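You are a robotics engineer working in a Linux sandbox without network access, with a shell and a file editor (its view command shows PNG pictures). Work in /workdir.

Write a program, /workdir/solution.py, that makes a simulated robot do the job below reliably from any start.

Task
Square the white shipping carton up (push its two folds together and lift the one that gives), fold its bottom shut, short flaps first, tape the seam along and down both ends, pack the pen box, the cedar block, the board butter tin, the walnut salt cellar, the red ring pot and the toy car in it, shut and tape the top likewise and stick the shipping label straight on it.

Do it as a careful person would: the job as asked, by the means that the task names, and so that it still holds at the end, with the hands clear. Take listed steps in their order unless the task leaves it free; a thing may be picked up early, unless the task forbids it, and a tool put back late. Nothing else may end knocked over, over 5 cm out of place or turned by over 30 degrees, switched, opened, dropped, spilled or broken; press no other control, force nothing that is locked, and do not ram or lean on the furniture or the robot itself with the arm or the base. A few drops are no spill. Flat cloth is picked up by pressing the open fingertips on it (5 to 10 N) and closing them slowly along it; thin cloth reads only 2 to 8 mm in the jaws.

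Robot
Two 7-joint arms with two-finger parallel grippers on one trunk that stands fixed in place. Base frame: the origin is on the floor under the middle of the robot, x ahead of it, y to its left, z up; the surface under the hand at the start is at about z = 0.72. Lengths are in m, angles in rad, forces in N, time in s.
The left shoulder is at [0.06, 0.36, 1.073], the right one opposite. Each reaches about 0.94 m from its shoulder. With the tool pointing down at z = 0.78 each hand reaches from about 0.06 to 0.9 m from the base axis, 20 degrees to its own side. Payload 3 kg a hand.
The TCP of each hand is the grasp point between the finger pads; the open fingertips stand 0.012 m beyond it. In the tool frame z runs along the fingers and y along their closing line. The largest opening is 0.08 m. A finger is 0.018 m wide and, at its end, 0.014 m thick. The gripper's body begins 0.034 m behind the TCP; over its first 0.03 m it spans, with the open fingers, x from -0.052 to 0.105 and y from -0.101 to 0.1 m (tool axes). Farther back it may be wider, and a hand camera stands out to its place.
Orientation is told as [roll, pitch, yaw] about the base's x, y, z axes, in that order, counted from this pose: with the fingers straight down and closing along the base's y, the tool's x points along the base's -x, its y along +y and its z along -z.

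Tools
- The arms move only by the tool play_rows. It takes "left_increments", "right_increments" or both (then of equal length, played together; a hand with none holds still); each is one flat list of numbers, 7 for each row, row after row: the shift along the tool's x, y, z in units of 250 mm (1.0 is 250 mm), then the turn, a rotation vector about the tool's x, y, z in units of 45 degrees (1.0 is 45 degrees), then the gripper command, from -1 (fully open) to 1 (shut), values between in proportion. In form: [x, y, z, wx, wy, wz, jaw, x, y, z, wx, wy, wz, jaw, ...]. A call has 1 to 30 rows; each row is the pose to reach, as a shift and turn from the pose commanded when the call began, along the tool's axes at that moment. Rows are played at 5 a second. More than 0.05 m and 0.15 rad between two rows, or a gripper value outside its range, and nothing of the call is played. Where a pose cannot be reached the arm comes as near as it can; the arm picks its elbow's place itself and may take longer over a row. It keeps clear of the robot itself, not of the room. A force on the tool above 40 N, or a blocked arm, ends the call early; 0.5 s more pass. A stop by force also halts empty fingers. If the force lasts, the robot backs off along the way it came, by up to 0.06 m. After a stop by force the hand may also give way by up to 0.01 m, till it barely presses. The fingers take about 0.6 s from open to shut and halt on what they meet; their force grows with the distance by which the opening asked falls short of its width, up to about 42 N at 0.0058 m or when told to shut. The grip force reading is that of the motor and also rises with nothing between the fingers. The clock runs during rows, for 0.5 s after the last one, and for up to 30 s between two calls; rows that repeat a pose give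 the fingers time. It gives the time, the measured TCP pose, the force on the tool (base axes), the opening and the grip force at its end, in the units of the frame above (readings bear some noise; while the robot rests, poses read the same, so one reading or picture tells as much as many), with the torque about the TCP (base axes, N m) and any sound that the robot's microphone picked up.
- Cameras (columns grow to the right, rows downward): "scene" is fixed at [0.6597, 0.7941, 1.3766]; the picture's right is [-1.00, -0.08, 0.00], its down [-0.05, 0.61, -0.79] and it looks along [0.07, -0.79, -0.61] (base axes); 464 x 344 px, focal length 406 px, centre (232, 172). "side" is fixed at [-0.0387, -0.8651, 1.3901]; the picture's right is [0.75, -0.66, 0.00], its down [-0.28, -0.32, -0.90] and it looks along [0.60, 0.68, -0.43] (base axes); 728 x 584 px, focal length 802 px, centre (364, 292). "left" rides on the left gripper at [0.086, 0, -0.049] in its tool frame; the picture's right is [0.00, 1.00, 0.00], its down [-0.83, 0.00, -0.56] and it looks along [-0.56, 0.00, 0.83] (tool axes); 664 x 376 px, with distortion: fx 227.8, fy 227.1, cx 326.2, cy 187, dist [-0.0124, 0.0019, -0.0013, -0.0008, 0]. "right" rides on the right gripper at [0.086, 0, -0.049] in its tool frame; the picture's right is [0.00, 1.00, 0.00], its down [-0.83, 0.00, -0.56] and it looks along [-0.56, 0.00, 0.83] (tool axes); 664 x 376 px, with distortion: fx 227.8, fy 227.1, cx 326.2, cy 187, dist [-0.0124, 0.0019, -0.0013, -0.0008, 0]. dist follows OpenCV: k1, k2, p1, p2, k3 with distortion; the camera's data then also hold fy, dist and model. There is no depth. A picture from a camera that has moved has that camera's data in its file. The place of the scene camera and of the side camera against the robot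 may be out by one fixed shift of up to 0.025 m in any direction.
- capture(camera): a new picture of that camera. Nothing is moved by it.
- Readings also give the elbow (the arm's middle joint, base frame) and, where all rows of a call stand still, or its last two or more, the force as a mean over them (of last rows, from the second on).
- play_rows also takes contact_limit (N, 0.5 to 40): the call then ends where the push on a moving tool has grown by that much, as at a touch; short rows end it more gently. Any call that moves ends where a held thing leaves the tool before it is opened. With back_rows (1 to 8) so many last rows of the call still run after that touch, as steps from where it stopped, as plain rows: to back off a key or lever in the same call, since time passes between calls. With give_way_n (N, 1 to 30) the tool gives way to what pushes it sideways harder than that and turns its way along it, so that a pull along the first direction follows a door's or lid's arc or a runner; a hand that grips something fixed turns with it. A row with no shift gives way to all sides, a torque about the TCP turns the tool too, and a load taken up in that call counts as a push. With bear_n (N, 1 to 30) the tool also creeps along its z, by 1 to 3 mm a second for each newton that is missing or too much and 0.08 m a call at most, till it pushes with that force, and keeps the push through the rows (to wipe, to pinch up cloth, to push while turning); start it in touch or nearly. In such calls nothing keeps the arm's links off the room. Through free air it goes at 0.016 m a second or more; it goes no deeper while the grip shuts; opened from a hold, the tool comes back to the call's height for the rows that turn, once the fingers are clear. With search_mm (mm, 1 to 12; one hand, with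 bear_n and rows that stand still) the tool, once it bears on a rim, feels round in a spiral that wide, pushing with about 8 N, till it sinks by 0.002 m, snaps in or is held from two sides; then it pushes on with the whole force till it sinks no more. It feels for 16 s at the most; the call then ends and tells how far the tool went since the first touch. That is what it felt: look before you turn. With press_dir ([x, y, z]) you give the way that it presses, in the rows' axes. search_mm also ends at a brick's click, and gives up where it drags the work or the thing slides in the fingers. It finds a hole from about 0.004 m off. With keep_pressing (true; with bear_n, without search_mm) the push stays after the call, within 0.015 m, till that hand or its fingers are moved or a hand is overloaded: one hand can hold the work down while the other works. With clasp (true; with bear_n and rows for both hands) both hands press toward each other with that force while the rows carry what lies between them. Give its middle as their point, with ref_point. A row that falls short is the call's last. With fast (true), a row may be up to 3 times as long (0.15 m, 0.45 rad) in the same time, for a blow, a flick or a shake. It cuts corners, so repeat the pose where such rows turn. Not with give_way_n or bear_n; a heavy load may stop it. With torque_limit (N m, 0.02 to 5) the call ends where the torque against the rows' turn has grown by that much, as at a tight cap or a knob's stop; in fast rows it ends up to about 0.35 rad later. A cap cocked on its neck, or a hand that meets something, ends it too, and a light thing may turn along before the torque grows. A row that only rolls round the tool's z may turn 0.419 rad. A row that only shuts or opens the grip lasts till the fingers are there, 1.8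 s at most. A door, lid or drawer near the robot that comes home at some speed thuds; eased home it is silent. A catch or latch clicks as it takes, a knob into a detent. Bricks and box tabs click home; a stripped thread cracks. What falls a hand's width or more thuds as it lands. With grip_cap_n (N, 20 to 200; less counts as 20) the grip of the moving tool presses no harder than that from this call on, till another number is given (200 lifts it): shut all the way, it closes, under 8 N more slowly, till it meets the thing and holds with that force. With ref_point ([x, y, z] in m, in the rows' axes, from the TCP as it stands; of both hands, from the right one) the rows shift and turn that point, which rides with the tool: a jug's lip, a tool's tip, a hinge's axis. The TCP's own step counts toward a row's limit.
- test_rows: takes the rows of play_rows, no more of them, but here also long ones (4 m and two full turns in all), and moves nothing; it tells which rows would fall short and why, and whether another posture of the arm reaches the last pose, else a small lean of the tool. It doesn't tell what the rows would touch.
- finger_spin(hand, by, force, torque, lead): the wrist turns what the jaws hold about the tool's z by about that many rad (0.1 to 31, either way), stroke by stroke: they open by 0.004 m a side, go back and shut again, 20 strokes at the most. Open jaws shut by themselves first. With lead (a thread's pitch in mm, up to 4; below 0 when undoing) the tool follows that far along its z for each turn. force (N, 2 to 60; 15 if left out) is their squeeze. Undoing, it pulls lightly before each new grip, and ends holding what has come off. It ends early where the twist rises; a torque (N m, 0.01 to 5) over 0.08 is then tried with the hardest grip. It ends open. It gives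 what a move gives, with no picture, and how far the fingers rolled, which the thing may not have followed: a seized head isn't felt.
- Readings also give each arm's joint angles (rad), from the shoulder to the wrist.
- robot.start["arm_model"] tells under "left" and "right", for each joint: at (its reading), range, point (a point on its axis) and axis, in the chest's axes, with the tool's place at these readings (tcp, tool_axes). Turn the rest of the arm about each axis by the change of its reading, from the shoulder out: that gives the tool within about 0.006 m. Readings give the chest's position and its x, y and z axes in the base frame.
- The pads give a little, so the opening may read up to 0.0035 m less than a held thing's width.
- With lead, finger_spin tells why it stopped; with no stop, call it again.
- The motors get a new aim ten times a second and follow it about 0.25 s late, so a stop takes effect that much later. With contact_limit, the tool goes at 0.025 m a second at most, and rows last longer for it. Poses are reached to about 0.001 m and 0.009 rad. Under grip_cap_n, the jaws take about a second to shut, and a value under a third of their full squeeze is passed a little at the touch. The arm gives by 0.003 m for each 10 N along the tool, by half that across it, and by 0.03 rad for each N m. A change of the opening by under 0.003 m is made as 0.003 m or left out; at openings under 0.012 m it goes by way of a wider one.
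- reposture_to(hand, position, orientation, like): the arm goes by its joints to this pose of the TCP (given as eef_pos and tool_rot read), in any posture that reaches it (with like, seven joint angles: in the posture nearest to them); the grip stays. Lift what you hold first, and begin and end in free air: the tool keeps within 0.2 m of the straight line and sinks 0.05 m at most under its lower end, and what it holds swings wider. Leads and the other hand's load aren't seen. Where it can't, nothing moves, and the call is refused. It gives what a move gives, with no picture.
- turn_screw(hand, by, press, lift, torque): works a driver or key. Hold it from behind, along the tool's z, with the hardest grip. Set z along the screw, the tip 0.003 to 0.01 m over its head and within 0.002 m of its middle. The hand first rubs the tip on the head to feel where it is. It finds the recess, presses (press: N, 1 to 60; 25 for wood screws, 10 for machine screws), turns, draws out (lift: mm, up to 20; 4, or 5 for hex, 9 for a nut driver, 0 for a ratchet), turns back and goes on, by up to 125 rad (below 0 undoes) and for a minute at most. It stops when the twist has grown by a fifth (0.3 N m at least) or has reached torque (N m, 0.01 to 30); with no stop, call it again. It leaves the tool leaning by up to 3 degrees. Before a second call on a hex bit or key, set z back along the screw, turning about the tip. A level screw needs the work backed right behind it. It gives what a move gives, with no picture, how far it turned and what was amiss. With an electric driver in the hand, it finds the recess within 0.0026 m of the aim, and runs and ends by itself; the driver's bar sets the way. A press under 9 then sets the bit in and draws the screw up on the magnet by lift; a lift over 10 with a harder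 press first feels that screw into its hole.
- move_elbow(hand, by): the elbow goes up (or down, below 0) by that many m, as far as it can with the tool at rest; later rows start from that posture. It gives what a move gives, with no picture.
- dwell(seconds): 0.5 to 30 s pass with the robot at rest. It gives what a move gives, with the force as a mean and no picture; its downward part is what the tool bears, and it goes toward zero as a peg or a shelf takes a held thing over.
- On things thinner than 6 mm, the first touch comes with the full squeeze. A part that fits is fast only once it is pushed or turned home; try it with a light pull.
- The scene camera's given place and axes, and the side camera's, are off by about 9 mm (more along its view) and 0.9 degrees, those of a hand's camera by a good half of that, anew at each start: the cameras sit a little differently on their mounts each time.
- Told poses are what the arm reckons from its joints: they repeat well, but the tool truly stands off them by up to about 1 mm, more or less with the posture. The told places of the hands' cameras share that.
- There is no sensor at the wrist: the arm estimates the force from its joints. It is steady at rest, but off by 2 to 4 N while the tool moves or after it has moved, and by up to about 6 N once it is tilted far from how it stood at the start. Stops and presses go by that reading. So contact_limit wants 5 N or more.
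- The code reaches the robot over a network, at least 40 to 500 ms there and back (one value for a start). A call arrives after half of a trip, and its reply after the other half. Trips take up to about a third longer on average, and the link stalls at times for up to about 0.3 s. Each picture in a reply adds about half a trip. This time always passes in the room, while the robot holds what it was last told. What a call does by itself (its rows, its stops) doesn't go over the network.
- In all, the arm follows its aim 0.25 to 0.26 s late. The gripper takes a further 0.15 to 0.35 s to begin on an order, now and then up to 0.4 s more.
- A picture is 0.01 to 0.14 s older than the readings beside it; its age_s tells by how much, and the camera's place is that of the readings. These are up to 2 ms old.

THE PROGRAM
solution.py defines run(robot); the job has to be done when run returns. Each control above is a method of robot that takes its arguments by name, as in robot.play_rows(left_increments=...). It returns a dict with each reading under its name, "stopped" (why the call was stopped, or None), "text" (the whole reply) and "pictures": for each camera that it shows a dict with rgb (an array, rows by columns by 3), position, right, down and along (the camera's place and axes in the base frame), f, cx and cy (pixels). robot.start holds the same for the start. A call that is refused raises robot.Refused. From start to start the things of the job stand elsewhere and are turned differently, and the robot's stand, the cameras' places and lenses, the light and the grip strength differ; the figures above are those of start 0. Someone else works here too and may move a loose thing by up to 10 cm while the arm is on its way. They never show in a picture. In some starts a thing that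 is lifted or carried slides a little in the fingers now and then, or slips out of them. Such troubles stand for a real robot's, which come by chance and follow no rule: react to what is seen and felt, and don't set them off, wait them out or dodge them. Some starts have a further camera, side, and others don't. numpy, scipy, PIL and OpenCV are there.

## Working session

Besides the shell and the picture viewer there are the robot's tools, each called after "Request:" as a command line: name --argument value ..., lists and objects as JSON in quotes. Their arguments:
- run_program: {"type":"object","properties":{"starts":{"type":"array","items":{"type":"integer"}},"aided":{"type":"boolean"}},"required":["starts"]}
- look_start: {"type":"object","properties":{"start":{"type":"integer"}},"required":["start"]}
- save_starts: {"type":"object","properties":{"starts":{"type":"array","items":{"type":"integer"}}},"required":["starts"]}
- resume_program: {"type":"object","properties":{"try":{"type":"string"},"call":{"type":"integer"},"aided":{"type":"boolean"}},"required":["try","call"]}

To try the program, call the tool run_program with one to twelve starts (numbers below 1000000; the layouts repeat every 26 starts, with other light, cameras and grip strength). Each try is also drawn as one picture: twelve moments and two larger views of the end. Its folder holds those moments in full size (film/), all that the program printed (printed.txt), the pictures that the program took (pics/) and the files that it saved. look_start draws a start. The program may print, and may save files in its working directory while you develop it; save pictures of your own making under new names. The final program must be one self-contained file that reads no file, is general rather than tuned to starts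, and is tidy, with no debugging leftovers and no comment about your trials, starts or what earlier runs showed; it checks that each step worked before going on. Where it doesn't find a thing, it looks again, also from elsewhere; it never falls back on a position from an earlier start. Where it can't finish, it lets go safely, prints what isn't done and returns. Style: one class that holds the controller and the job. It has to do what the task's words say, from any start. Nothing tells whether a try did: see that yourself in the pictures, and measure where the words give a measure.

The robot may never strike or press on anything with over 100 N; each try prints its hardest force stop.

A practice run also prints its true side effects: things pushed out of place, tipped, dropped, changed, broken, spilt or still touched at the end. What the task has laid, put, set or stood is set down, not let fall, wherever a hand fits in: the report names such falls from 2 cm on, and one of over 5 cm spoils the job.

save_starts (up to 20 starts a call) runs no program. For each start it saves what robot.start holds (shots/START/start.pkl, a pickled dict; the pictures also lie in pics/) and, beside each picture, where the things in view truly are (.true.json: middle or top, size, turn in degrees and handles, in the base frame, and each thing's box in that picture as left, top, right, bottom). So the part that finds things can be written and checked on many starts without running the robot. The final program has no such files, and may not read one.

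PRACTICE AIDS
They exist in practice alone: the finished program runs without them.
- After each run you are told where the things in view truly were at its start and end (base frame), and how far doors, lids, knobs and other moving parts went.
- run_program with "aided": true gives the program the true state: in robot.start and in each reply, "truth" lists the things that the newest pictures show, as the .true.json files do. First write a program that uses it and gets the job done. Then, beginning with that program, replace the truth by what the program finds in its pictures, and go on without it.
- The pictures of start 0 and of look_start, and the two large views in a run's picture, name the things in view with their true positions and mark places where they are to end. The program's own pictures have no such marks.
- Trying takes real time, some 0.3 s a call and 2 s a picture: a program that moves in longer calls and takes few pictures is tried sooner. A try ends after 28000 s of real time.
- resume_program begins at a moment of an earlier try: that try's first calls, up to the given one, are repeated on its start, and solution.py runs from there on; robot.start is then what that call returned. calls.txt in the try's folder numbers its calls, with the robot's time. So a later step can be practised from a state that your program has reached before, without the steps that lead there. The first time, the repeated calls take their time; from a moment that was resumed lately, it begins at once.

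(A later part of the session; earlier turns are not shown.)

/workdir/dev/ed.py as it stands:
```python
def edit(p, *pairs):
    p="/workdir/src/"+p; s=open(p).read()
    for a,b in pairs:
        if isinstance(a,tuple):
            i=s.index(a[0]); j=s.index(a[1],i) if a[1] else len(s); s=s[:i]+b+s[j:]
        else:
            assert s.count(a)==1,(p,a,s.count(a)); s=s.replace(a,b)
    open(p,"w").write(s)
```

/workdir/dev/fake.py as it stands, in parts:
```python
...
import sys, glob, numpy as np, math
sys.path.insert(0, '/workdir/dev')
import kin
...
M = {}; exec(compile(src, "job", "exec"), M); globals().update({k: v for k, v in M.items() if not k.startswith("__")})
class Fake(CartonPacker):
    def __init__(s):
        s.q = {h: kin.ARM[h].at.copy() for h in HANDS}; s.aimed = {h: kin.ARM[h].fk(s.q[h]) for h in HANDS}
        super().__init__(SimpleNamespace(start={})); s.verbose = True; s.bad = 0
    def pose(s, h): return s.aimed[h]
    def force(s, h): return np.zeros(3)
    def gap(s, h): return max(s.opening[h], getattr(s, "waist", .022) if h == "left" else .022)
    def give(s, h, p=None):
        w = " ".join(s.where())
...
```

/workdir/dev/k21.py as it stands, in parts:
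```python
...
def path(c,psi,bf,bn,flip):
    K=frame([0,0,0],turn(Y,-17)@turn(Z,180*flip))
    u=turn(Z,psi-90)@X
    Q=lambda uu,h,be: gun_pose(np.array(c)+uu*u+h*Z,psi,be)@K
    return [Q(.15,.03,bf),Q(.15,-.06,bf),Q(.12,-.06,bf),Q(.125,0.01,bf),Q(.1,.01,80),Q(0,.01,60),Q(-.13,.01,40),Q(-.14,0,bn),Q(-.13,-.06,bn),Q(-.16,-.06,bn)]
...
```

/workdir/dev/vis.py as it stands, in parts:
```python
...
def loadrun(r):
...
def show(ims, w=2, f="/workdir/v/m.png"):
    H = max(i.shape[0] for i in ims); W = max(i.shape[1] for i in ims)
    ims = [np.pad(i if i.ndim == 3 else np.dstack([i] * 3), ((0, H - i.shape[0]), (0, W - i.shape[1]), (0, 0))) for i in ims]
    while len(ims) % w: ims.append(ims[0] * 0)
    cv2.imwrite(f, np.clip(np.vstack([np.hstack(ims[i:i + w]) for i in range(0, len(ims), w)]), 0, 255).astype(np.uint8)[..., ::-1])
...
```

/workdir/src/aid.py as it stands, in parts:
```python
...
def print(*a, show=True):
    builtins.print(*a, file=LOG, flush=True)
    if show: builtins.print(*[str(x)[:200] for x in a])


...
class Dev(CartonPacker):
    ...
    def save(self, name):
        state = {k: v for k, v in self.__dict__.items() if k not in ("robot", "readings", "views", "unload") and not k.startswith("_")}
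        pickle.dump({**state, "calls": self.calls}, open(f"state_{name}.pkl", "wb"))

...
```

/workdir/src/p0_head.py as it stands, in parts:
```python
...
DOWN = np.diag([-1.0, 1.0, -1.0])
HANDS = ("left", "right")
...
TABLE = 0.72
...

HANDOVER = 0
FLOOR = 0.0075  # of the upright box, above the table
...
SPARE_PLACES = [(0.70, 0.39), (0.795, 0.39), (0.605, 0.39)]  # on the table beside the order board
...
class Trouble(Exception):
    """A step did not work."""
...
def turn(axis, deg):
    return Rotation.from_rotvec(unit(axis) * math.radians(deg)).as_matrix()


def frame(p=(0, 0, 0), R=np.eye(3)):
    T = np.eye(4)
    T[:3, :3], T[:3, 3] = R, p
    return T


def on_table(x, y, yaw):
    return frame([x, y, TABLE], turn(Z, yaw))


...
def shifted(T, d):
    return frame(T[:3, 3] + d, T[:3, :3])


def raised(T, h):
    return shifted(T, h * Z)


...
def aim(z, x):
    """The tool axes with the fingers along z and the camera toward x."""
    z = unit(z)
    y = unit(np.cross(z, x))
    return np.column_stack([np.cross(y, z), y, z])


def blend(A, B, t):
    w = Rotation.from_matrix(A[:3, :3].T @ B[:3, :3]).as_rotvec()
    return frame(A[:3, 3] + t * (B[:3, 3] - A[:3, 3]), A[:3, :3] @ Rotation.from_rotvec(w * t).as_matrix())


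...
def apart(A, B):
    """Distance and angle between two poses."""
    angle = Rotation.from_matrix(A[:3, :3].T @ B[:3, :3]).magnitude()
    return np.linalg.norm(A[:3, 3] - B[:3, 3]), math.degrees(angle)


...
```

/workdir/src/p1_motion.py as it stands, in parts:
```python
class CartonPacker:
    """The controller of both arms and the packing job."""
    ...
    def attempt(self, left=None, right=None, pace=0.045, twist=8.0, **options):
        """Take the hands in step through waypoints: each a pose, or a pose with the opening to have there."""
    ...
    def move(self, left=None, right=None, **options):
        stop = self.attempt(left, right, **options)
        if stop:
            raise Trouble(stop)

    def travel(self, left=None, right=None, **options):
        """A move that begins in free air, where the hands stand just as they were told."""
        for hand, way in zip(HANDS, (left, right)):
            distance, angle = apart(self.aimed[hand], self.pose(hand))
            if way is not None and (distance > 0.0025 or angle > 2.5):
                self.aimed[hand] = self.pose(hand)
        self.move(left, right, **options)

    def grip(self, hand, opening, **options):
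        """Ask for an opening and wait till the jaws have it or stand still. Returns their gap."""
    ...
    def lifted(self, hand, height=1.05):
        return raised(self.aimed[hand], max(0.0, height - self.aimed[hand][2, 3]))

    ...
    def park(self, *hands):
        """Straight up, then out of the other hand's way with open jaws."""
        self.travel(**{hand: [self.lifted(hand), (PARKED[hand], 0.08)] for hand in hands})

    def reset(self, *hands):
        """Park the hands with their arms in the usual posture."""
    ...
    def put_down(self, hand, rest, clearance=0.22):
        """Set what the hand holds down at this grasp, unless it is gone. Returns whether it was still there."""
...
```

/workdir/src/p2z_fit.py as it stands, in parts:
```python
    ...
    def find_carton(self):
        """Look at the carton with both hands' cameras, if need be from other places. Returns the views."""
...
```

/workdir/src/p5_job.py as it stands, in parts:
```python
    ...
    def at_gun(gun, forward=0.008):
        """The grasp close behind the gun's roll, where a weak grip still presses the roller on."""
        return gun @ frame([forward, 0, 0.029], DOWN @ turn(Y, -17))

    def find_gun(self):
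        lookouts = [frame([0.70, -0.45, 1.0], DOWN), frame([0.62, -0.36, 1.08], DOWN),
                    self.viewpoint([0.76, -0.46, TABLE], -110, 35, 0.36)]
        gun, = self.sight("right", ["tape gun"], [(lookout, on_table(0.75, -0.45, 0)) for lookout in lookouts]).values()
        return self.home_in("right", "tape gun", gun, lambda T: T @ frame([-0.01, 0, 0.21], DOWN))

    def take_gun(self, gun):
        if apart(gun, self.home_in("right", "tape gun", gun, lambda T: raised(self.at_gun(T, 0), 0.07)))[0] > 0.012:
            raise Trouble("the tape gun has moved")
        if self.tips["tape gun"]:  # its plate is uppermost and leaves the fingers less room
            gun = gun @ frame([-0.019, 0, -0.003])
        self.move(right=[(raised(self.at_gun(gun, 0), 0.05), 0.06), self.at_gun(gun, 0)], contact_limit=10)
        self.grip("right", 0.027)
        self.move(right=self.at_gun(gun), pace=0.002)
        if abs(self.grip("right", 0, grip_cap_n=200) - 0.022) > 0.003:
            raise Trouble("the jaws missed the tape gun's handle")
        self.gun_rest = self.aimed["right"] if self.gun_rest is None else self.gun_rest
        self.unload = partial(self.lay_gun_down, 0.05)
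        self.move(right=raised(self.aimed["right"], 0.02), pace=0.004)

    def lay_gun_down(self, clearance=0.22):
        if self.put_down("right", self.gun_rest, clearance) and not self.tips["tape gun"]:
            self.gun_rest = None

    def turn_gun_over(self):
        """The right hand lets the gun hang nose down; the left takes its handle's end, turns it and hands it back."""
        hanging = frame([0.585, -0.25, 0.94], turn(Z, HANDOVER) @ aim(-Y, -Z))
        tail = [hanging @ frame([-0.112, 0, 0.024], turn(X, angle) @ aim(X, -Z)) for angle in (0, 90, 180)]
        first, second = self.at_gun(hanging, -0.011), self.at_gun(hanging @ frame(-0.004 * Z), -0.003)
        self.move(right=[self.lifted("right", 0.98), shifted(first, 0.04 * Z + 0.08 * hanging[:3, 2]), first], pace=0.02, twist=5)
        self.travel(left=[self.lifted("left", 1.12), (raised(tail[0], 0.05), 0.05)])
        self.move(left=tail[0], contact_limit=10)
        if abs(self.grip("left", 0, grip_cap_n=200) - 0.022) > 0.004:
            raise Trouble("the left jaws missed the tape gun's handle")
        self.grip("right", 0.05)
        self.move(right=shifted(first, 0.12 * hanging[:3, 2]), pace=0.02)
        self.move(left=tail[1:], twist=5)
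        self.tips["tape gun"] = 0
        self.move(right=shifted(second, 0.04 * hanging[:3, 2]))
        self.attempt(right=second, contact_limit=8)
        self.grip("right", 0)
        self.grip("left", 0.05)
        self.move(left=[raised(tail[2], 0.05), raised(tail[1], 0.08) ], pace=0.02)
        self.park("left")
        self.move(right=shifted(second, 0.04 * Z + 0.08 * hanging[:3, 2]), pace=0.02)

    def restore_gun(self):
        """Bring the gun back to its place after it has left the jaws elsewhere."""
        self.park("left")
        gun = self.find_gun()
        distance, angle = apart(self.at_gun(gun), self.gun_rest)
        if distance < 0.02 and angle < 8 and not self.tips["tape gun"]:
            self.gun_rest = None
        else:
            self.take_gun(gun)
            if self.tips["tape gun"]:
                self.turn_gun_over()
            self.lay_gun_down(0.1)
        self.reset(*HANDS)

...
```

```bash
cd /workdir; cat > /tmp/e.py <<'EOF'
import sys; sys.path.insert(0,'/workdir/dev')
from ed import edit
edit("p5_job.py",
(('''        hanging = frame([0.585''','''    def restore_gun'''),
'''        hanging = frame([0.45, -0.17, 0.98], turn(Z, HANDOVER) @ aim(-Y, -Z))
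        tail = [hanging @ frame([-0.112, 0, 0.024], turn(X, angle) @ aim(X, -Z)) for angle in (0, 90, 180)]
        first, second = self.at_gun(hanging, -0.011), self.at_gun(hanging @ frame(-0.004 * Z), -0.003)
        away = shifted(first, 0.12 * hanging[:3, 2])
        self.move(right=[self.lifted("right", 0.98), away, first], pace=0.02, twist=5)
        self.travel(left=[self.lifted("left", 1.14), (raised(tail[0], 0.05), 0.05)])
        self.move(left=tail[0], contact_limit=10)
        if abs(self.grip("left", 0, grip_cap_n=200) - 0.022) > 0.004:
            raise Trouble("the left jaws missed the tape gun's handle")
        self.grip("right", 0.05)
        self.move(right=away, pace=0.02)
        self.move(left=tail[1:], twist=5)
        self.tips["tape gun"] = 0
        self.move(right=blend(second, away, 0.3))
        self.attempt(right=second, contact_limit=8)
        self.grip("right", 0)
        self.grip("left", 0.05)
        self.move(left=[raised(tail[2], 0.05), shifted(tail[2], 0.05 * Z + 0.25 * Y)], pace=0.02)
        self.reset("left")
        self.move(right=away, pace=0.02)

'''))
EOF
python3 /tmp/e.py; cat > dev/hand.py <<'EOF'
import sys; sys.path.insert(0,'/workdir/dev')
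import fake
from fake import *
import kin
for pos,ho in [((0.45,-0.17,0.98),0),((0.45,-0.17,0.98),15),((0.45,-0.17,0.98),30),((0.48,-0.2,0.96),20)]:
  for g in [(.63,-.54,70),(.75,-.4,-60),(.75,-.45,170),(.75,-.45,-170)]:
    print("==",pos,ho,g)
    src=fake.src.replace("HANDOVER = 0",f"HANDOVER = {ho}").replace("[0.45, -0.17, 0.98]",str(list(pos)))
    M={}; exec(compile(src,"job","exec"),M)
    f=Fake(); f.reset(*HANDS); f.gun_rest=f.at_gun(on_table(.737,-.467,0))
    f.travel(right=raised(f.at_gun(on_table(*g)),.02))
    M["CartonPacker"].turn_gun_over(f)
    f.lay_gun_down(.1)
EOF
python3 dev/hand.py 2>&1 | cut -c1-150 | awk '/^==/{n=0} n++<3'
```

```text
== (0.45, -0.17, 0.98) 0 (0.63, -0.54, 70)
== (0.45, -0.17, 0.98) 0 (0.75, -0.4, -60)
== (0.45, -0.17, 0.98) 0 (0.75, -0.45, 170)
SHORT right 0.157 [ 0.45  -0.319  0.991] [-2.12  1.7   1.42  2.64 -0.87  1.15 -3.62] ['turn_gun_over:1037']
SHORT right 0.113 [ 0.45  -0.199  0.991] [-1.82  1.7   1.34  2.71 -1.05  0.81 -3.62] ['turn_gun_over:1042', 'grip:296']
== (0.45, -0.17, 0.98) 0 (0.75, -0.45, -170)
SHORT right 0.035 [ 0.742 -0.451  0.769] [ 0.59  1.65 -1.46  1.17  1.4   1.65  2.05] []
SHORT right 0.034 [ 0.742 -0.451  0.788] [ 0.6   1.64 -1.49  1.18  1.4   1.69  2.05] ['turn_gun_over:1037']
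== (0.45, -0.17, 0.98) 15 (0.63, -0.54, 70)
== (0.45, -0.17, 0.98) 15 (0.75, -0.4, -60)
== (0.45, -0.17, 0.98) 15 (0.75, -0.45, 170)
SHORT right 0.15 [ 0.478 -0.275  0.991] [-1.8   1.7   1.52  2.45 -0.81  1.26 -3.62] ['turn_gun_over:1037']
SHORT right 0.142 [ 0.458 -0.198  0.991] [-1.7   1.7   1.45  2.55 -0.89  1.08 -3.62] ['turn_gun_over:1042', 'grip:296']
== (0.45, -0.17, 0.98) 15 (0.75, -0.45, -170)
SHORT right 0.035 [ 0.742 -0.451  0.769] [ 0.59  1.65 -1.46  1.17  1.4   1.65  2.05] []
SHORT right 0.034 [ 0.742 -0.451  0.788] [ 0.6   1.64 -1.49  1.18  1.4   1.69  2.05] ['turn_gun_over:1037']
== (0.45, -0.17, 0.98) 30 (0.63, -0.54, 70)
== (0.45, -0.17, 0.98) 30 (0.75, -0.4, -60)
== (0.45, -0.17, 0.98) 30 (0.75, -0.45, 170)
SHORT right 0.146 [ 0.464 -0.195  0.991] [-1.53  1.7   1.56  2.37 -0.79  1.33 -3.62] ['turn_gun_over:1037']
SHORT right 0.146 [ 0.464 -0.195  0.991] [-1.53  1.7   1.56  2.37 -0.79  1.33 -3.62] ['turn_gun_over:1042', 'grip:296']
== (0.45, -0.17, 0.98) 30 (0.75, -0.45, -170)
SHORT right 0.035 [ 0.742 -0.451  0.769] [ 0.59  1.65 -1.46  1.17  1.4   1.65  2.05] []
SHORT right 0.034 [ 0.742 -0.451  0.788] [ 0.6   1.64 -1.49  1.18  1.4   1.69  2.05] ['turn_gun_over:1037']
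== (0.48, -0.2, 0.96) 20 (0.63, -0.54, 70)
== (0.48, -0.2, 0.96) 20 (0.75, -0.4, -60)
== (0.48, -0.2, 0.96) 20 (0.75, -0.45, 170)
SHORT right 0.151 [ 0.49  -0.227  0.971] [-1.64  1.7   1.5   2.39 -0.84  1.23 -3.62] ['turn_gun_over:1037']
SHORT right 0.151 [ 0.49  -0.227  0.971] [-1.64  1.7   1.5   2.39 -0.84  1.23 -3.62] ['turn_gun_over:1042', 'grip:296']
== (0.48, -0.2, 0.96) 20 (0.75, -0.45, -170)
SHORT right 0.035 [ 0.742 -0.451  0.769] [ 0.59  1.65 -1.46  1.17  1.4   1.65  2.05] []
SHORT right 0.034 [ 0.742 -0.451  0.788] [ 0.6   1.64 -1.49  1.18  1.4   1.69  2.05] ['turn_gun_over:1037']
```

```bash
cd /workdir; cat > /tmp/e.py <<'EOF'
import sys; sys.path.insert(0,'/workdir/dev')
from ed import edit
edit("p5_job.py",
("turn(Z, HANDOVER)","turn(Z, 15)"),
('''[self.lifted("right", 0.98), away, first], pace=0.02, twist=5)''','''[self.lifted("right", 0.97), raised(self.gun_rest, 0.22), away, first], pace=0.02, twist=5)'''))
edit("p0_head.py",("HANDOVER = 0\n",""))
EOF
python3 /tmp/e.py; cat > exp/flip.py <<'EOF'
job.find_carton(); job.park(*HANDS)
gun = job.find_gun()
rest = job.at_gun(gun)
G = gun @ frame([-0.019, 0, 0])
job.move(right=[(raised(job.at_gun(G, 0), .05), .06), job.at_gun(G)], contact_limit=10)
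job.grip("right", 0, grip_cap_n=200)
job.move(right=raised(job.aimed["right"], .02), pace=.004)
job.gun_rest = rest
job.turn_gun_over()
job.put_down("right", job.at_gun(on_table(.70, -.47, 15)), .1)
job.reset(*HANDS)
job.save(1)
print("flipped at call", job.calls)
job.restore_gun()
print("tips", job.tips["tape gun"], job.gun_rest is None)
g = job.find_gun(); print(apart(g, gun))
EOF
python3 build.py -x exp/flip.py
```

```text
(no output)
```

Request:
run_program --starts '[3,33]' --aided true

```text
start 3: the program crashed; ended at 127 s after 62 calls; force stops 0; side effects: wj gun on the floor; picture: runs/071_start3/film.png
truly, at the start (base frame, m): white shipping carton middle [0.686, -0.066, 0.722], turned -79.0 degrees; pen box middle [0.908, 0.206, 0.747], turned -97.0 degrees; white shipping carton inside top [0.642, -0.074, 0.808], turned -79.0 degrees; cedar block middle [0.736, 0.185, 0.746], turned -101.0 degrees; board butter tin middle [0.833, 0.265, 0.748], turned -98.0 degrees; walnut salt cellar middle [0.82, 0.172, 0.753], turned -98.0 degrees; red ring pot middle [0.749, 0.278, 0.752], turned -98.0 degrees; toy car middle [0.668, 0.239, 0.752], turned -94.0 degrees; shipping label middle [0.952, -0.303, 0.795], turned -85.0 degrees; white shipping carton back bottom flap middle [0.625, -0.25, 0.732], turned to 0.0 degrees (shut 90.0, open 0.0); white shipping carton right bottom flap middle [0.635, -0.284, 0.725], turned to -0.0 degrees (shut 90.0, open 0.0); white shipping carton front bottom flap middle [0.594, -0.083, 0.722], turned to 0.0 degrees (shut 90.0, open 0.0); white shipping carton back wall middle [0.717, -0.233, 0.732], turned to 178.0 degrees (shut 90.0, open 0.0); white shipping carton left bottom flap middle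 [0.591, -0.048, 0.729], turned to 0.0 degrees (shut 90.0, open 0.0); white shipping carton right wall middle [0.724, -0.267, 0.725], turned to 2.0 degrees (shut 90.0, open 0.0); white shipping carton left wall middle [0.68, -0.031, 0.729], turned to 2.0 degrees (shut 90.0, open 0.0)
truly, at the end (base frame, m): white shipping carton middle [0.686, -0.066, 0.722], turned -79.0 degrees; pen box middle [0.908, 0.206, 0.747], turned -97.0 degrees; white shipping carton inside top [0.642, -0.074, 0.808], turned -79.0 degrees; cedar block middle [0.736, 0.185, 0.746], turned -101.0 degrees; board butter tin middle [0.833, 0.265, 0.748], turned -98.0 degrees; walnut salt cellar middle [0.82, 0.172, 0.753], turned -98.0 degrees; red ring pot middle [0.749, 0.278, 0.752], turned -98.0 degrees; toy car middle [0.668, 0.239, 0.752], turned -94.0 degrees; shipping label middle [0.952, -0.303, 0.795], turned -85.0 degrees; white shipping carton right bottom flap middle [0.635, -0.284, 0.725], turned to -0.0 degrees (shut 90.0, open 0.0); white shipping carton right wall middle [0.724, -0.267, 0.725], turned to 2.0 degrees (shut 90.0, open 0.0); white shipping carton back bottom flap middle [0.625, -0.25, 0.732], turned to 0.0 degrees (shut 90.0, open 0.0); white shipping carton back wall middle [0.717, -0.233, 0.732], turned to 178.0 degrees (shut 90.0, open 0.0); white shipping carton right top flap middle [0.812, -0.251, 0.725], turned to -0.0 degrees (shut 90.0, open 0.0); buffing towel middle [1.064, -0.526, 0.745], its own corners [[1.011, -0.509, 0.721], [1.078, -0.622, 0.721], [1.029, -0.599, 0.77], [1.113, -0.409, 0.721]], 20% lying open; order board middle [0.787, 0.223, 0.727], turned -98.0 degrees
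truly, parts that move: white shipping carton back bottom flap turns from 90 (shut) to 0 (open) degrees: 0 at the start, 0 to 0 on the way, 0 at the end; white shipping carton right bottom flap turns from 90 (shut) to 0 (open) degrees: -0 at the start, -0 to -0 on the way, -0 at the end; white shipping carton front bottom flap turns from 90 (shut) to 0 (open) degrees: 0 at the start, 0 to 0 on the way, 0 at the end; white shipping carton back wall turns from 90 (shut) to 0 (open) degrees: 178 at the start, 178 to 178 on the way, 178 at the end; white shipping carton left bottom flap turns from 90 (shut) to 0 (open) degrees: 0 at the start, 0 to 0 on the way, 0 at the end; white shipping carton right wall turns from 90 (shut) to 0 (open) degrees: 2 at the start, 2 to 2 on the way, 2 at the end; white shipping carton left wall turns from 90 (shut) to 0 (open) degrees: 2 at the start, 2 to 2 on the way, 2 at the end; white shipping carton left top flap turns from 90 (shut) to 0 (open) degrees: 0 at the start, 0 to 0 on the way, 0 at the end
HEARD 42  thud, thud
flipped at call 52
Traceback (most recent call last):
  File "solution.py", line 1595, in run
    exec(CODE, {**globals(), 'job': job, 'self': job})
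    ~~~~^^^^^^^^^^^^^^^^^^^^^^^^^^^^^^^^^^^^^^^^^^^^^^
  File "<string>", line 14, in <module>
  File "solution.py", line 1056, in restore_gun
    gun = self.find_gun()
  File "solution.py", line 1009, in find_gun
    gun, = self.sight("right", ["tape gun"], [(lookout, on_table(0.75, -0.45, 0)) for lookout in lookouts]).values()
           ~~~~~~~~~~^^^^^^^^^^^^^^^^^^^^^^^^^^^^^^^^^^^^^^^^^^^^^^^^^^^^^^^^^^^^^^^^^^^^^^^^^^^^^^^^^^^^^^
  File "solution.py", line 746, in sight
    raise Trouble(f"the {names[0]} cannot be found")
<run_path>.Trouble: the tape gun cannot be found

start 33: the program crashed; ended at 108 s after 62 calls; force stops 0; side effects: wj gun on the floor; picture: runs/071_start33/film.png
truly, at the start (base frame, m): white shipping carton middle [0.69, -0.063, 0.722], turned -90.0 degrees; pen box middle [0.887, 0.225, 0.747], turned -89.0 degrees; white shipping carton inside top [0.645, -0.063, 0.808], turned -90.0 degrees; cedar block middle [0.72, 0.181, 0.746], turned -93.0 degrees; board butter tin middle [0.805, 0.273, 0.748], turned -90.0 degrees; walnut salt cellar middle [0.805, 0.179, 0.753], turned -90.0 degrees; red ring pot middle [0.72, 0.275, 0.752], turned -90.0 degrees; toy car middle [0.645, 0.225, 0.752], turned -86.0 degrees; shipping label middle [0.949, -0.261, 0.795], turned -87.0 degrees; white shipping carton back bottom flap middle [0.595, -0.232, 0.732], turned to 0.0 degrees (shut 90.0, open 0.0); white shipping carton front bottom flap middle [0.596, -0.062, 0.722], turned to 0.0 degrees (shut 90.0, open 0.0); white shipping carton back wall middle [0.689, -0.233, 0.732], turned to 178.0 degrees (shut 90.0, open 0.0); white shipping carton left bottom flap middle [0.6, -0.027, 0.729], turned to 0.0 degrees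 (shut 90.0, open 0.0); order board middle [0.765, 0.225, 0.727], turned -90.0 degrees; white shipping carton left wall middle [0.69, -0.028, 0.729], turned to 2.0 degrees (shut 90.0, open 0.0); white shipping carton back top flap middle [0.783, -0.233, 0.732], turned to 0.0 degrees (shut 90.0, open 0.0)
truly, at the end (base frame, m): white shipping carton middle [0.69, -0.063, 0.722], turned -90.0 degrees; pen box middle [0.887, 0.225, 0.747], turned -89.0 degrees; white shipping carton inside top [0.645, -0.063, 0.808], turned -90.0 degrees; cedar block middle [0.72, 0.181, 0.746], turned -93.0 degrees; board butter tin middle [0.805, 0.273, 0.748], turned -90.0 degrees; walnut salt cellar middle [0.805, 0.179, 0.753], turned -90.0 degrees; red ring pot middle [0.72, 0.275, 0.752], turned -90.0 degrees; toy car middle [0.645, 0.225, 0.752], turned -86.0 degrees; shipping label middle [0.949, -0.261, 0.795], turned -87.0 degrees; white shipping carton right wall middle [0.689, -0.268, 0.725], turned to 2.0 degrees (shut 90.0, open 0.0); white shipping carton right top flap middle [0.779, -0.268, 0.725], turned to -0.0 degrees (shut 90.0, open 0.0); white shipping carton right bottom flap middle [0.599, -0.267, 0.725], turned to -0.0 degrees (shut 90.0, open 0.0); buffing towel middle [1.064, -0.527, 0.745], its own corners [[1.011, -0.509, 0.721], [1.078, -0.623, 0.721], [1.029, -0.599, 0.77], [1.113, -0.409, 0.721]], 20% lying open; white shipping carton back wall middle [0.689, -0.233, 0.732], turned to 178.0 degrees (shut 90.0, open 0.0); order board middle [0.765, 0.225, 0.727], turned -90.0 degrees; white shipping carton back top flap middle [0.783, -0.233, 0.732], turned to 0.0 degrees (shut 90.0, open 0.0)
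truly, parts that move: white shipping carton back bottom flap turns from 90 (shut) to 0 (open) degrees: 0 at the start, 0 to 0 on the way, 0 at the end; white shipping carton front bottom flap turns from 90 (shut) to 0 (open) degrees: 0 at the start, 0 to 0 on the way, 0 at the end; white shipping carton back wall turns from 90 (shut) to 0 (open) degrees: 178 at the start, 178 to 178 on the way, 178 at the end; white shipping carton left bottom flap turns from 90 (shut) to 0 (open) degrees: 0 at the start, 0 to 0 on the way, 0 at the end; white shipping carton left wall turns from 90 (shut) to 0 (open) degrees: 2 at the start, 2 to 2 on the way, 2 at the end; white shipping carton back top flap turns from 90 (shut) to 0 (open) degrees: 0 at the start, 0 to 0 on the way, 0 at the end; white shipping carton left top flap turns from 90 (shut) to 0 (open) degrees: 0 at the start, 0 to 0 on the way, 0 at the end; white shipping carton right bottom flap turns from 90 (shut) to 0 (open) degrees: -0 at the start, -0 to -0 on the way, -0 at the end
HEARD 42  thud, thud
flipped at call 52
Traceback (most recent call last):
  File "solution.py", line 1595, in run
    exec(CODE, {**globals(), 'job': job, 'self': job})
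    ~~~~^^^^^^^^^^^^^^^^^^^^^^^^^^^^^^^^^^^^^^^^^^^^^^
  File "<string>", line 14, in <module>
  File "solution.py", line 1056, in restore_gun
    gun = self.find_gun()
  File "solution.py", line 1009, in find_gun
    gun, = self.sight("right", ["tape gun"], [(lookout, on_table(0.75, -0.45, 0)) for lookout in lookouts]).values()
           ~~~~~~~~~~^^^^^^^^^^^^^^^^^^^^^^^^^^^^^^^^^^^^^^^^^^^^^^^^^^^^^^^^^^^^^^^^^^^^^^^^^^^^^^^^^^^^^^
  File "solution.py", line 746, in sight
    raise Trouble(f"the {names[0]} cannot be found")
<run_path>.Trouble: the tape gun cannot be found
```

```bash
cd /workdir; grep -n "" runs/071_start33/log.txt | sed -n 14,50p | cut -c1-210
```

```text
14:[22 25s] home_in:753 | r [0.692,-0.472,0.93] e[-0.5,-0.4,0.3] F[1,0,0] g0.0800 
15:[23 26s] look:381 | r [0.691,-0.472,0.931] e[-0.7,-0.4,0.6] F[0,0,1] g0.0800 
16:   spot tape gun 0.94 [ 0.702  -0.4718  0.72  ] -1.5 tip0 ([0.737, -0.457, 0.749], -2.0, 0)
17:[25 35s] ? | r [0.69,-0.472,0.75] e[-0.9,-0.1,0.7] F[1,1,2] g0.0600 
18:[26 36s] ? | r [0.69,-0.472,0.75] e[-0.9,-0.1,0.7] F[0,3,2] g0.0220 
19:[27 37s] ? | r [0.69,-0.472,0.75] e[-1.0,-0.1,0.7] F[0,3,2] g0.0220 
20:[28 40s] ? | r [0.69,-0.471,0.769] e[-0.7,0.1,-0.4] F[1,-1,-4] g0.0220 
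21:[30 49s] turn_gun_over:1036 | r [0.458,-0.198,0.992] e[0.3,0.1,0.5] F[0,-1,-4] g0.0220 
22:[31 52s] turn_gun_over:1037 | l [0.456,-0.193,1.142] e[0.2,-0.2,-0.3] F[-1,-2,-1] g0.0500 
23:[32 55s] turn_gun_over:1038 | l [0.457,-0.193,1.092] e[0.7,0.1,0.1] F[0,-2,-2] g0.0500 
24:[33 56s] turn_gun_over:1039 | l [0.457,-0.193,1.092] e[0.5,0.1,0.1] F[1,1,-1] g0.0220 
25:[34 57s] turn_gun_over:1039 | l [0.457,-0.193,1.092] e[0.4,0.1,0.1] F[2,1,-1] g0.0220 
26:[35 59s] turn_gun_over:1041 | r [0.458,-0.198,0.991] e[0.1,-0.2,0.1] F[0,-1,2] g0.0500 
27:[36 60s] turn_gun_over:1042 | r [0.489,-0.314,0.991] e[0.3,0.2,-0.4] F[1,-1,0] g0.0500 
28:[38 70s] turn_gun_over:1043 | l [0.456,-0.194,1.092] e[-0.5,-0.7,-0.1] F[0,0,-2] g0.0220 
29:[39 71s] turn_gun_over:1045 | r [0.466,-0.23,0.986] e[0.1,0.1,0.4] F[1,-2,-2] g0.0500 
30:[40 73s] turn_gun_over:1046 | r [0.457,-0.196,0.983] e[0.8,-1.9,-0.4] F[2,-6,0] g0.0500 
31:[41 74s] turn_gun_over:1047 | r [0.457,-0.195,0.983] e[0.3,-0.9,0.3] F[2,-4,0] g0.0000 
32:HEARD 42  thud, thud
33:[42 76s] turn_gun_over:1048 | l [0.456,-0.193,1.092] e[-0.5,-0.2,0.1] F[1,-1,-2] g0.0499 thud, thud
34:[43 81s] turn_gun_over:1049 | l [0.456,0.057,1.142] e[-0.1,0.2,0.2] F[2,0,-3] g0.0499 
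35:[44 82s] reset:321 | l [0.456,0.057,1.142] e[-0.4,-0.0,0.3] F[2,-1,-3] g0.0499 
36:[46 89s] turn_gun_over:1051 | r [0.489,-0.314,0.991] e[0.7,-0.3,0.3] F[0,-1,0] g0.0000 
37:[47 90s] put_down:332 | r [0.489,-0.314,0.991] e[0.7,-0.2,0.2] F[0,-1,0] g0.0000 
38:[48 91s] put_down:339 | r [0.489,-0.314,0.991] e[0.7,-0.2,0.2] F[0,-1,0] g0.0000 
39:[49 92s] reset:321 | l [0.52,0.28,1.06] e[0.4,0.2,0.3] F[0,1,-2] g0.0499 
40:[51 94s] reset:321 | r [0.489,-0.314,1.05] e[0.5,0.1,0.2] F[0,-2,1] g0.0000 
41:flipped at call 52
42:[53 97s] park:316 | l [0.52,0.28,1.06] e[0.3,0.2,0.4] F[1,0,-2] g0.0799 
43:[54 99s] sight:741 | r [0.7,-0.45,1.0] e[0.1,0.4,0.4] F[1,1,0] g0.0799 
44:[55 100s] look:381 | r [0.7,-0.45,1.0] e[-0.3,0.3,-0.1] F[0,2,0] g0.0799 
45:   spot tape gun 0.33 [ 0.9863 -0.4952  0.72  ] -18.2 tip0 None
46:[57 102s] sight:741 | r [0.619,-0.36,1.08] e[-0.7,0.3,-0.1] F[0,0,0] g0.0799 
47:[58 103s] look:381 | r [0.62,-0.36,1.08] e[-0.3,0.1,0.2] F[0,2,0] g0.0799 
48:   spot tape gun 0.36 [ 0.984  -0.5017  0.72  ] -12.0 tip0 None
49:[60 107s] sight:741 | r [0.719,-0.572,0.968] e[0.3,0.1,0.7] F[-1,2,0] g0.0799 
50:[61 108s] look:381 | r [0.719,-0.572,0.968] e[0.3,0.3,0.3] F[0,1,0] g0.0799 
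```

View /workdir/runs/071_start33/film.png

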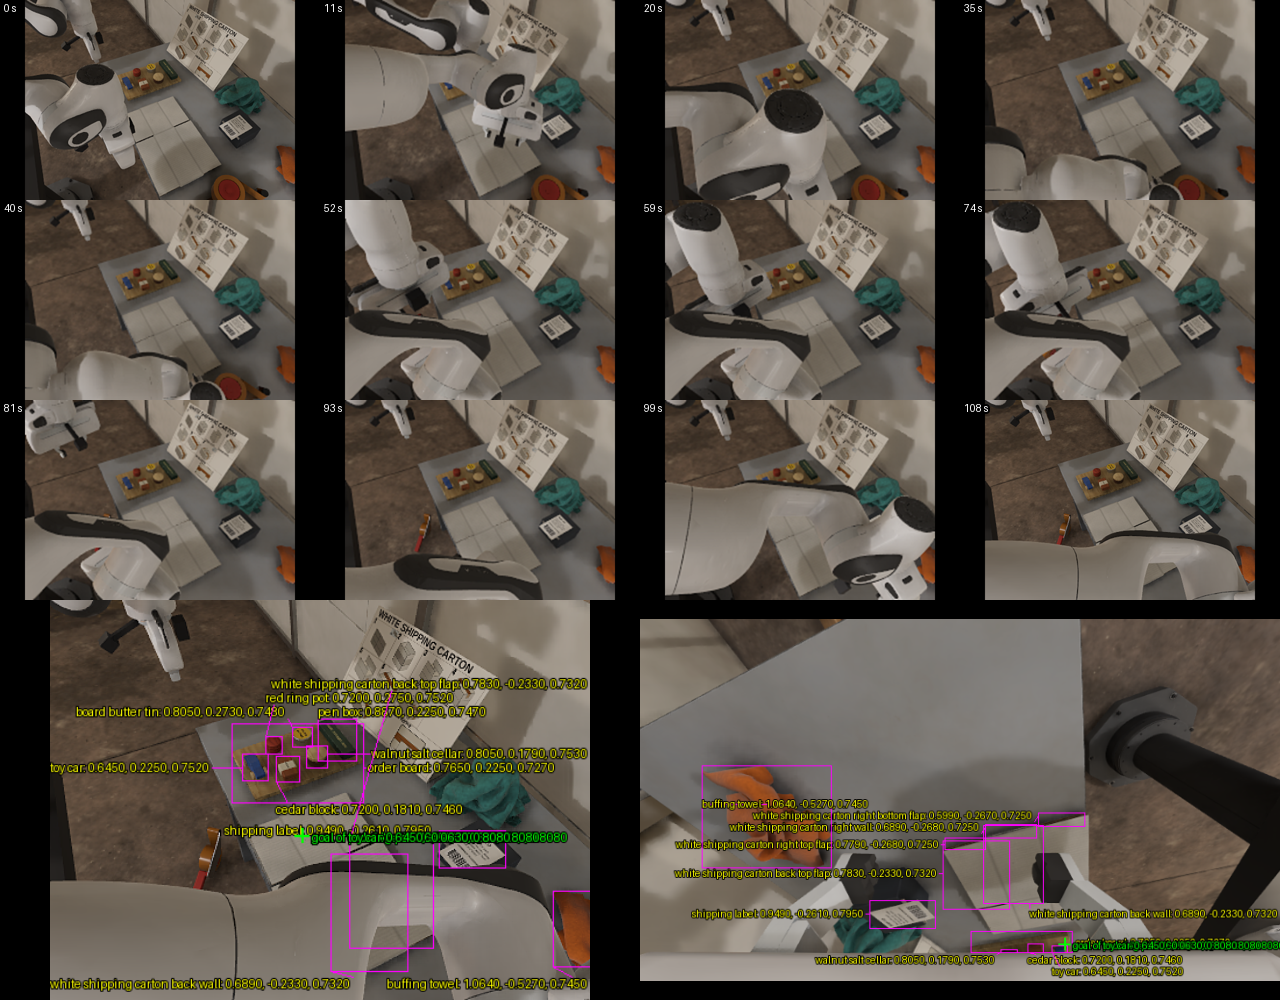

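```bash
cd /workdir; cat > /tmp/e.py <<'EOF'
import sys; sys.path.insert(0,'/workdir/dev')
from ed import edit
edit("p5_job.py",
(('''        if abs(self.grip("left", 0, grip_cap_n=200) - 0.022)''','''        self.grip("right", 0.05)'''),
'''        self.grip_handle("left")
        self.unload = partial(self.put_down, "left", frame([*SPARE_PLACES[0], TABLE + 0.29], DOWN), 0.06)
'''),
('''        self.grip("right", 0)
        self.grip("left", 0.05)
''','''        self.grip_handle("right")
        self.unload = self.lay_gun_down
        self.grip("left", 0.05)
'''),
('''        if abs(self.grip("right", 0, grip_cap_n=200) - 0.022) > 0.003:
            raise Trouble("the jaws missed the tape gun's handle")
''','''        self.grip_handle("right")
'''),
('''    def take_gun(''','''    def grip_handle(self, hand):
        if abs(self.grip(hand, 0, grip_cap_n=200) - 0.022) > 0.003:
            raise Trouble("the jaws missed the tape gun's handle")

    def take_gun('''))
EOF
python3 /tmp/e.py; python3 - <<'EOF'
s=open('/workdir/exp/flip.py').read()
s=s.replace("job.turn_gun_over()\n","job.at_gun = lambda g, f=0.008: CartonPacker.at_gun(g, -0.02 if f == -0.003 else f)\njob.turn_gun_over()\ndel job.at_gun\n")
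open('/workdir/exp/flip.py','w').write(s)
EOF
python3 build.py -x exp/flip.py
```

```text
(no output)
```

Request:
run_program --starts '[3]' --aided true

```text
start 3: the program crashed; ended at 142 s after 67 calls; force stops 0; side effects: wj gun is still touched; picture: runs/072_start3/film.png
truly, at the start (base frame, m): white shipping carton middle [0.686, -0.066, 0.722], turned -79.0 degrees; pen box middle [0.908, 0.206, 0.747], turned -97.0 degrees; white shipping carton inside top [0.642, -0.074, 0.808], turned -79.0 degrees; cedar block middle [0.736, 0.185, 0.746], turned -101.0 degrees; board butter tin middle [0.833, 0.265, 0.748], turned -98.0 degrees; walnut salt cellar middle [0.82, 0.172, 0.753], turned -98.0 degrees; red ring pot middle [0.749, 0.278, 0.752], turned -98.0 degrees; toy car middle [0.668, 0.239, 0.752], turned -94.0 degrees; shipping label middle [0.952, -0.303, 0.795], turned -85.0 degrees; white shipping carton back bottom flap middle [0.625, -0.25, 0.732], turned to 0.0 degrees (shut 90.0, open 0.0); white shipping carton right bottom flap middle [0.635, -0.284, 0.725], turned to -0.0 degrees (shut 90.0, open 0.0); white shipping carton front bottom flap middle [0.594, -0.083, 0.722], turned to 0.0 degrees (shut 90.0, open 0.0); white shipping carton back wall middle [0.717, -0.233, 0.732], turned to 178.0 degrees (shut 90.0, open 0.0); white shipping carton left bottom flap middle [0.591, -0.048, 0.729], turned to 0.0 degrees (shut 90.0, open 0.0); white shipping carton right wall middle [0.724, -0.267, 0.725], turned to 2.0 degrees (shut 90.0, open 0.0); white shipping carton left wall middle [0.68, -0.031, 0.729], turned to 2.0 degrees (shut 90.0, open 0.0)
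truly, at the end (base frame, m): white shipping carton middle [0.686, -0.066, 0.722], turned -79.0 degrees; pen box middle [0.908, 0.206, 0.747], turned -97.0 degrees; white shipping carton inside top [0.642, -0.074, 0.808], turned -79.0 degrees; cedar block middle [0.736, 0.185, 0.746], turned -101.0 degrees; board butter tin middle [0.833, 0.265, 0.748], turned -98.0 degrees; walnut salt cellar middle [0.82, 0.172, 0.753], turned -98.0 degrees; red ring pot middle [0.749, 0.278, 0.752], turned -98.0 degrees; toy car middle [0.668, 0.239, 0.752], turned -94.0 degrees; shipping label middle [0.952, -0.303, 0.795], turned -85.0 degrees; red tape gun middle [0.765, -0.47, 0.747], turned 15.0 degrees; white shipping carton right wall middle [0.724, -0.267, 0.725], turned to 2.0 degrees (shut 90.0, open 0.0); white shipping carton right bottom flap middle [0.635, -0.284, 0.725], turned to -0.0 degrees (shut 90.0, open 0.0); white shipping carton back wall middle [0.717, -0.233, 0.732], turned to 178.0 degrees (shut 90.0, open 0.0); white shipping carton back bottom flap middle [0.625, -0.25, 0.732], turned to 0.0 degrees (shut 90.0, open 0.0); white shipping carton right top flap middle [0.812, -0.251, 0.725], turned to -0.0 degrees (shut 90.0, open 0.0); white shipping carton back top flap middle [0.81, -0.215, 0.732], turned to 0.0 degrees (shut 90.0, open 0.0)
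truly, parts that move: white shipping carton back bottom flap turns from 90 (shut) to 0 (open) degrees: 0 at the start, 0 to 0 on the way, 0 at the end; white shipping carton right bottom flap turns from 90 (shut) to 0 (open) degrees: -0 at the start, -0 to -0 on the way, -0 at the end; white shipping carton front bottom flap turns from 90 (shut) to 0 (open) degrees: 0 at the start, 0 to 0 on the way, 0 at the end; white shipping carton back wall turns from 90 (shut) to 0 (open) degrees: 178 at the start, 178 to 178 on the way, 178 at the end; white shipping carton left bottom flap turns from 90 (shut) to 0 (open) degrees: 0 at the start, 0 to 0 on the way, 0 at the end; white shipping carton right wall turns from 90 (shut) to 0 (open) degrees: 2 at the start, 2 to 2 on the way, 2 at the end; white shipping carton left wall turns from 90 (shut) to 0 (open) degrees: 2 at the start, 2 to 2 on the way, 2 at the end; white shipping carton left top flap turns from 90 (shut) to 0 (open) degrees: 0 at the start, 0 to 0 on the way, 0 at the end
flipped at call 56
Traceback (most recent call last):
  File "solution.py", line 1599, in run
    exec(CODE, {**globals(), 'job': job, 'self': job})
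    ~~~~^^^^^^^^^^^^^^^^^^^^^^^^^^^^^^^^^^^^^^^^^^^^^^
  File "<string>", line 16, in <module>
  File "solution.py", line 1065, in restore_gun
    self.take_gun(gun)
    ~~~~~~~~~~~~~^^^^^
  File "solution.py", line 1021, in take_gun
    self.move(right=[(raised(self.at_gun(gun, 0), 0.05), 0.06), self.at_gun(gun, 0)], contact_limit=10)
    ~~~~~~~~~^^^^^^^^^^^^^^^^^^^^^^^^^^^^^^^^^^^^^^^^^^^^^^^^^^^^^^^^^^^^^^^^^^^^^^^^^^^^^^^^^^^^^^^^^^
  File "solution.py", line 281, in move
    raise Trouble(stop)
<run_path>.Trouble: stopped in row 2 (right hand): the force on the tool changed by as much as was asked; the commanded pose now lies on the row's line, as far along as the tool got
```

```bash
cd /workdir; grep -n "" runs/072_start3/log.txt | sed -n 28,70p | cut -c1-190; cat > /tmp/v.py <<'EOF'
import sys; sys.path.insert(0,'/workdir/dev')
from vis import *
job,V=loadrun(72)
V=V[-3:]
print([ (o["call"], {k:v for k,v in o["T"].get("red tape gun",{}).items() if k in("centre","size","yaw","tilt","foot_top_z")}) for o in V])
show([cv2.resize((o["view"].rgb*1.4).clip(0,255).astype(np.uint8),None,fx=1,fy=1) for o in V],2)
EOF
python3 /tmp/v.py
```

```text
28:[38 83s] turn_gun_over:1046 | l [0.456,-0.194,1.091] e[-0.7,-0.3,-0.7] F[1,0,0] g0.0221 
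29:[39 84s] turn_gun_over:1048 | r [0.466,-0.23,0.998] e[0.0,-0.1,0.5] F[0,-3,1] g0.0500 
30:[40 86s] turn_gun_over:1049 | r [0.456,-0.195,1.001] e[0.0,-0.6,0.7] F[-1,-3,2] g0.0500 
31:[41 88s] grip_handle:1013 | r [0.456,-0.195,1.0] e[-0.5,-0.7,0.2] F[-2,-4,2] g0.0221 
32:[42 89s] grip_handle:1013 | r [0.456,-0.195,1.0] e[-0.6,-0.7,0.2] F[-3,-4,2] g0.0221 
33:[43 92s] turn_gun_over:1052 | l [0.456,-0.194,1.092] e[-0.4,-0.4,-0.2] F[1,0,0] g0.0500 
34:[44 97s] turn_gun_over:1053 | l [0.455,0.056,1.142] e[-0.8,-0.4,-0.4] F[0,-2,1] g0.0500 
35:[45 98s] reset:321 | l [0.456,0.056,1.142] e[-0.5,-0.3,-0.4] F[0,-1,0] g0.0500 
36:[47 106s] turn_gun_over:1055 | r [0.488,-0.314,0.991] e[-0.5,-0.1,-0.2] F[-1,-2,1] g0.0221 
37:[48 107s] put_down:332 | r [0.488,-0.314,0.991] e[-0.4,0.1,-0.2] F[-1,-2,1] g0.0221 
38:[49 112s] put_down:335 | r [0.707,-0.468,0.77] e[-0.3,-0.6,0.7] F[0,0,0] g0.0221 
39:[50 114s] put_down:336 | r [0.708,-0.469,0.752] e[0.4,-0.8,3.1] F[-1,0,5] g0.0221 
40:[51 116s] put_down:337 | r [0.708,-0.469,0.752] e[0.3,-0.8,3.0] F[1,0,0] g0.0460 
41:[52 118s] put_down:339 | r [0.707,-0.469,0.799] e[-0.3,-0.8,-0.2] F[0,0,-1] g0.0460 
42:[53 119s] reset:321 | l [0.52,0.28,1.06] e[0.1,0.0,0.1] F[2,1,0] g0.0500 
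43:[55 122s] reset:321 | r [0.708,-0.469,1.05] e[0.2,-0.7,-0.2] F[1,-1,-2] g0.0460 
44:flipped at call 56
45:[57 126s] park:316 | l [0.52,0.28,1.06] e[0.1,-0.1,0.1] F[2,0,1] g0.0800 
46:[58 128s] sight:741 | r [0.7,-0.45,1.001] e[-0.3,0.0,0.8] F[1,0,1] g0.0798 
47:[59 129s] look:381 | r [0.7,-0.45,0.999] e[-0.4,0.1,-0.6] F[1,1,1] g0.0798 
48:   spot tape gun 0.65 [ 0.7334 -0.4613  0.72  ] 13.2 tip180 ([0.765, -0.471, 0.747], 15.0, 176)
49:[61 131s] home_in:753 | r [0.724,-0.464,0.931] e[0.3,-0.1,0.8] F[2,0,-1] g0.0798 
50:[62 132s] look:381 | r [0.724,-0.463,0.93] e[0.0,0.3,-0.3] F[2,0,-1] g0.0798 
51:   spot tape gun 0.64 [ 0.7364 -0.4605  0.72  ] 13.2 tip180 ([0.765, -0.471, 0.747], 15.0, 176)
52:[64 136s] home_in:753 | r [0.736,-0.46,0.82] e[0.1,0.0,0.7] F[1,0,-1] g0.0798 
53:[65 137s] look:381 | r [0.736,-0.46,0.819] e[-0.2,0.0,0.2] F[1,0,-1] g0.0798 
54:   spot tape gun 0.42 [ 0.7269 -0.4613  0.72  ] 14.7 tip180 ([0.765, -0.471, 0.747], 15.0, 176)
55:[67 141s] take_gun:1021 | r [0.718,-0.466,0.785] e[0.0,0.0,0.0] F[0,0,2] g0.0601 
56:   STOP 67 stopped in row 2 (right hand): the force on the tool changed by as much as was asked; the commanded pose now lies on the row's line, as far along as t 
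[(60, {'centre': [0.765, -0.471, 0.747], 'size': [0.307, 0.125, 0.058], 'yaw': 15.0, 'tilt': 176, 'foot_top_z': [0.707, 0.788]}), (63, {'centre': [0.765, -0.471, 0.747], 'size': [0.307, 0.125, 0.058], 'yaw': 15.0, 'tilt': 176, 'foot_top_z': [0.707, 0.788]}), (66, {'centre': [0.765, -0.471, 0.747], 'size': [0.307, 0.125, 0.058], 'yaw': 15.0, 'tilt': 176, 'foot_top_z': [0.707, 0.788]})]
```

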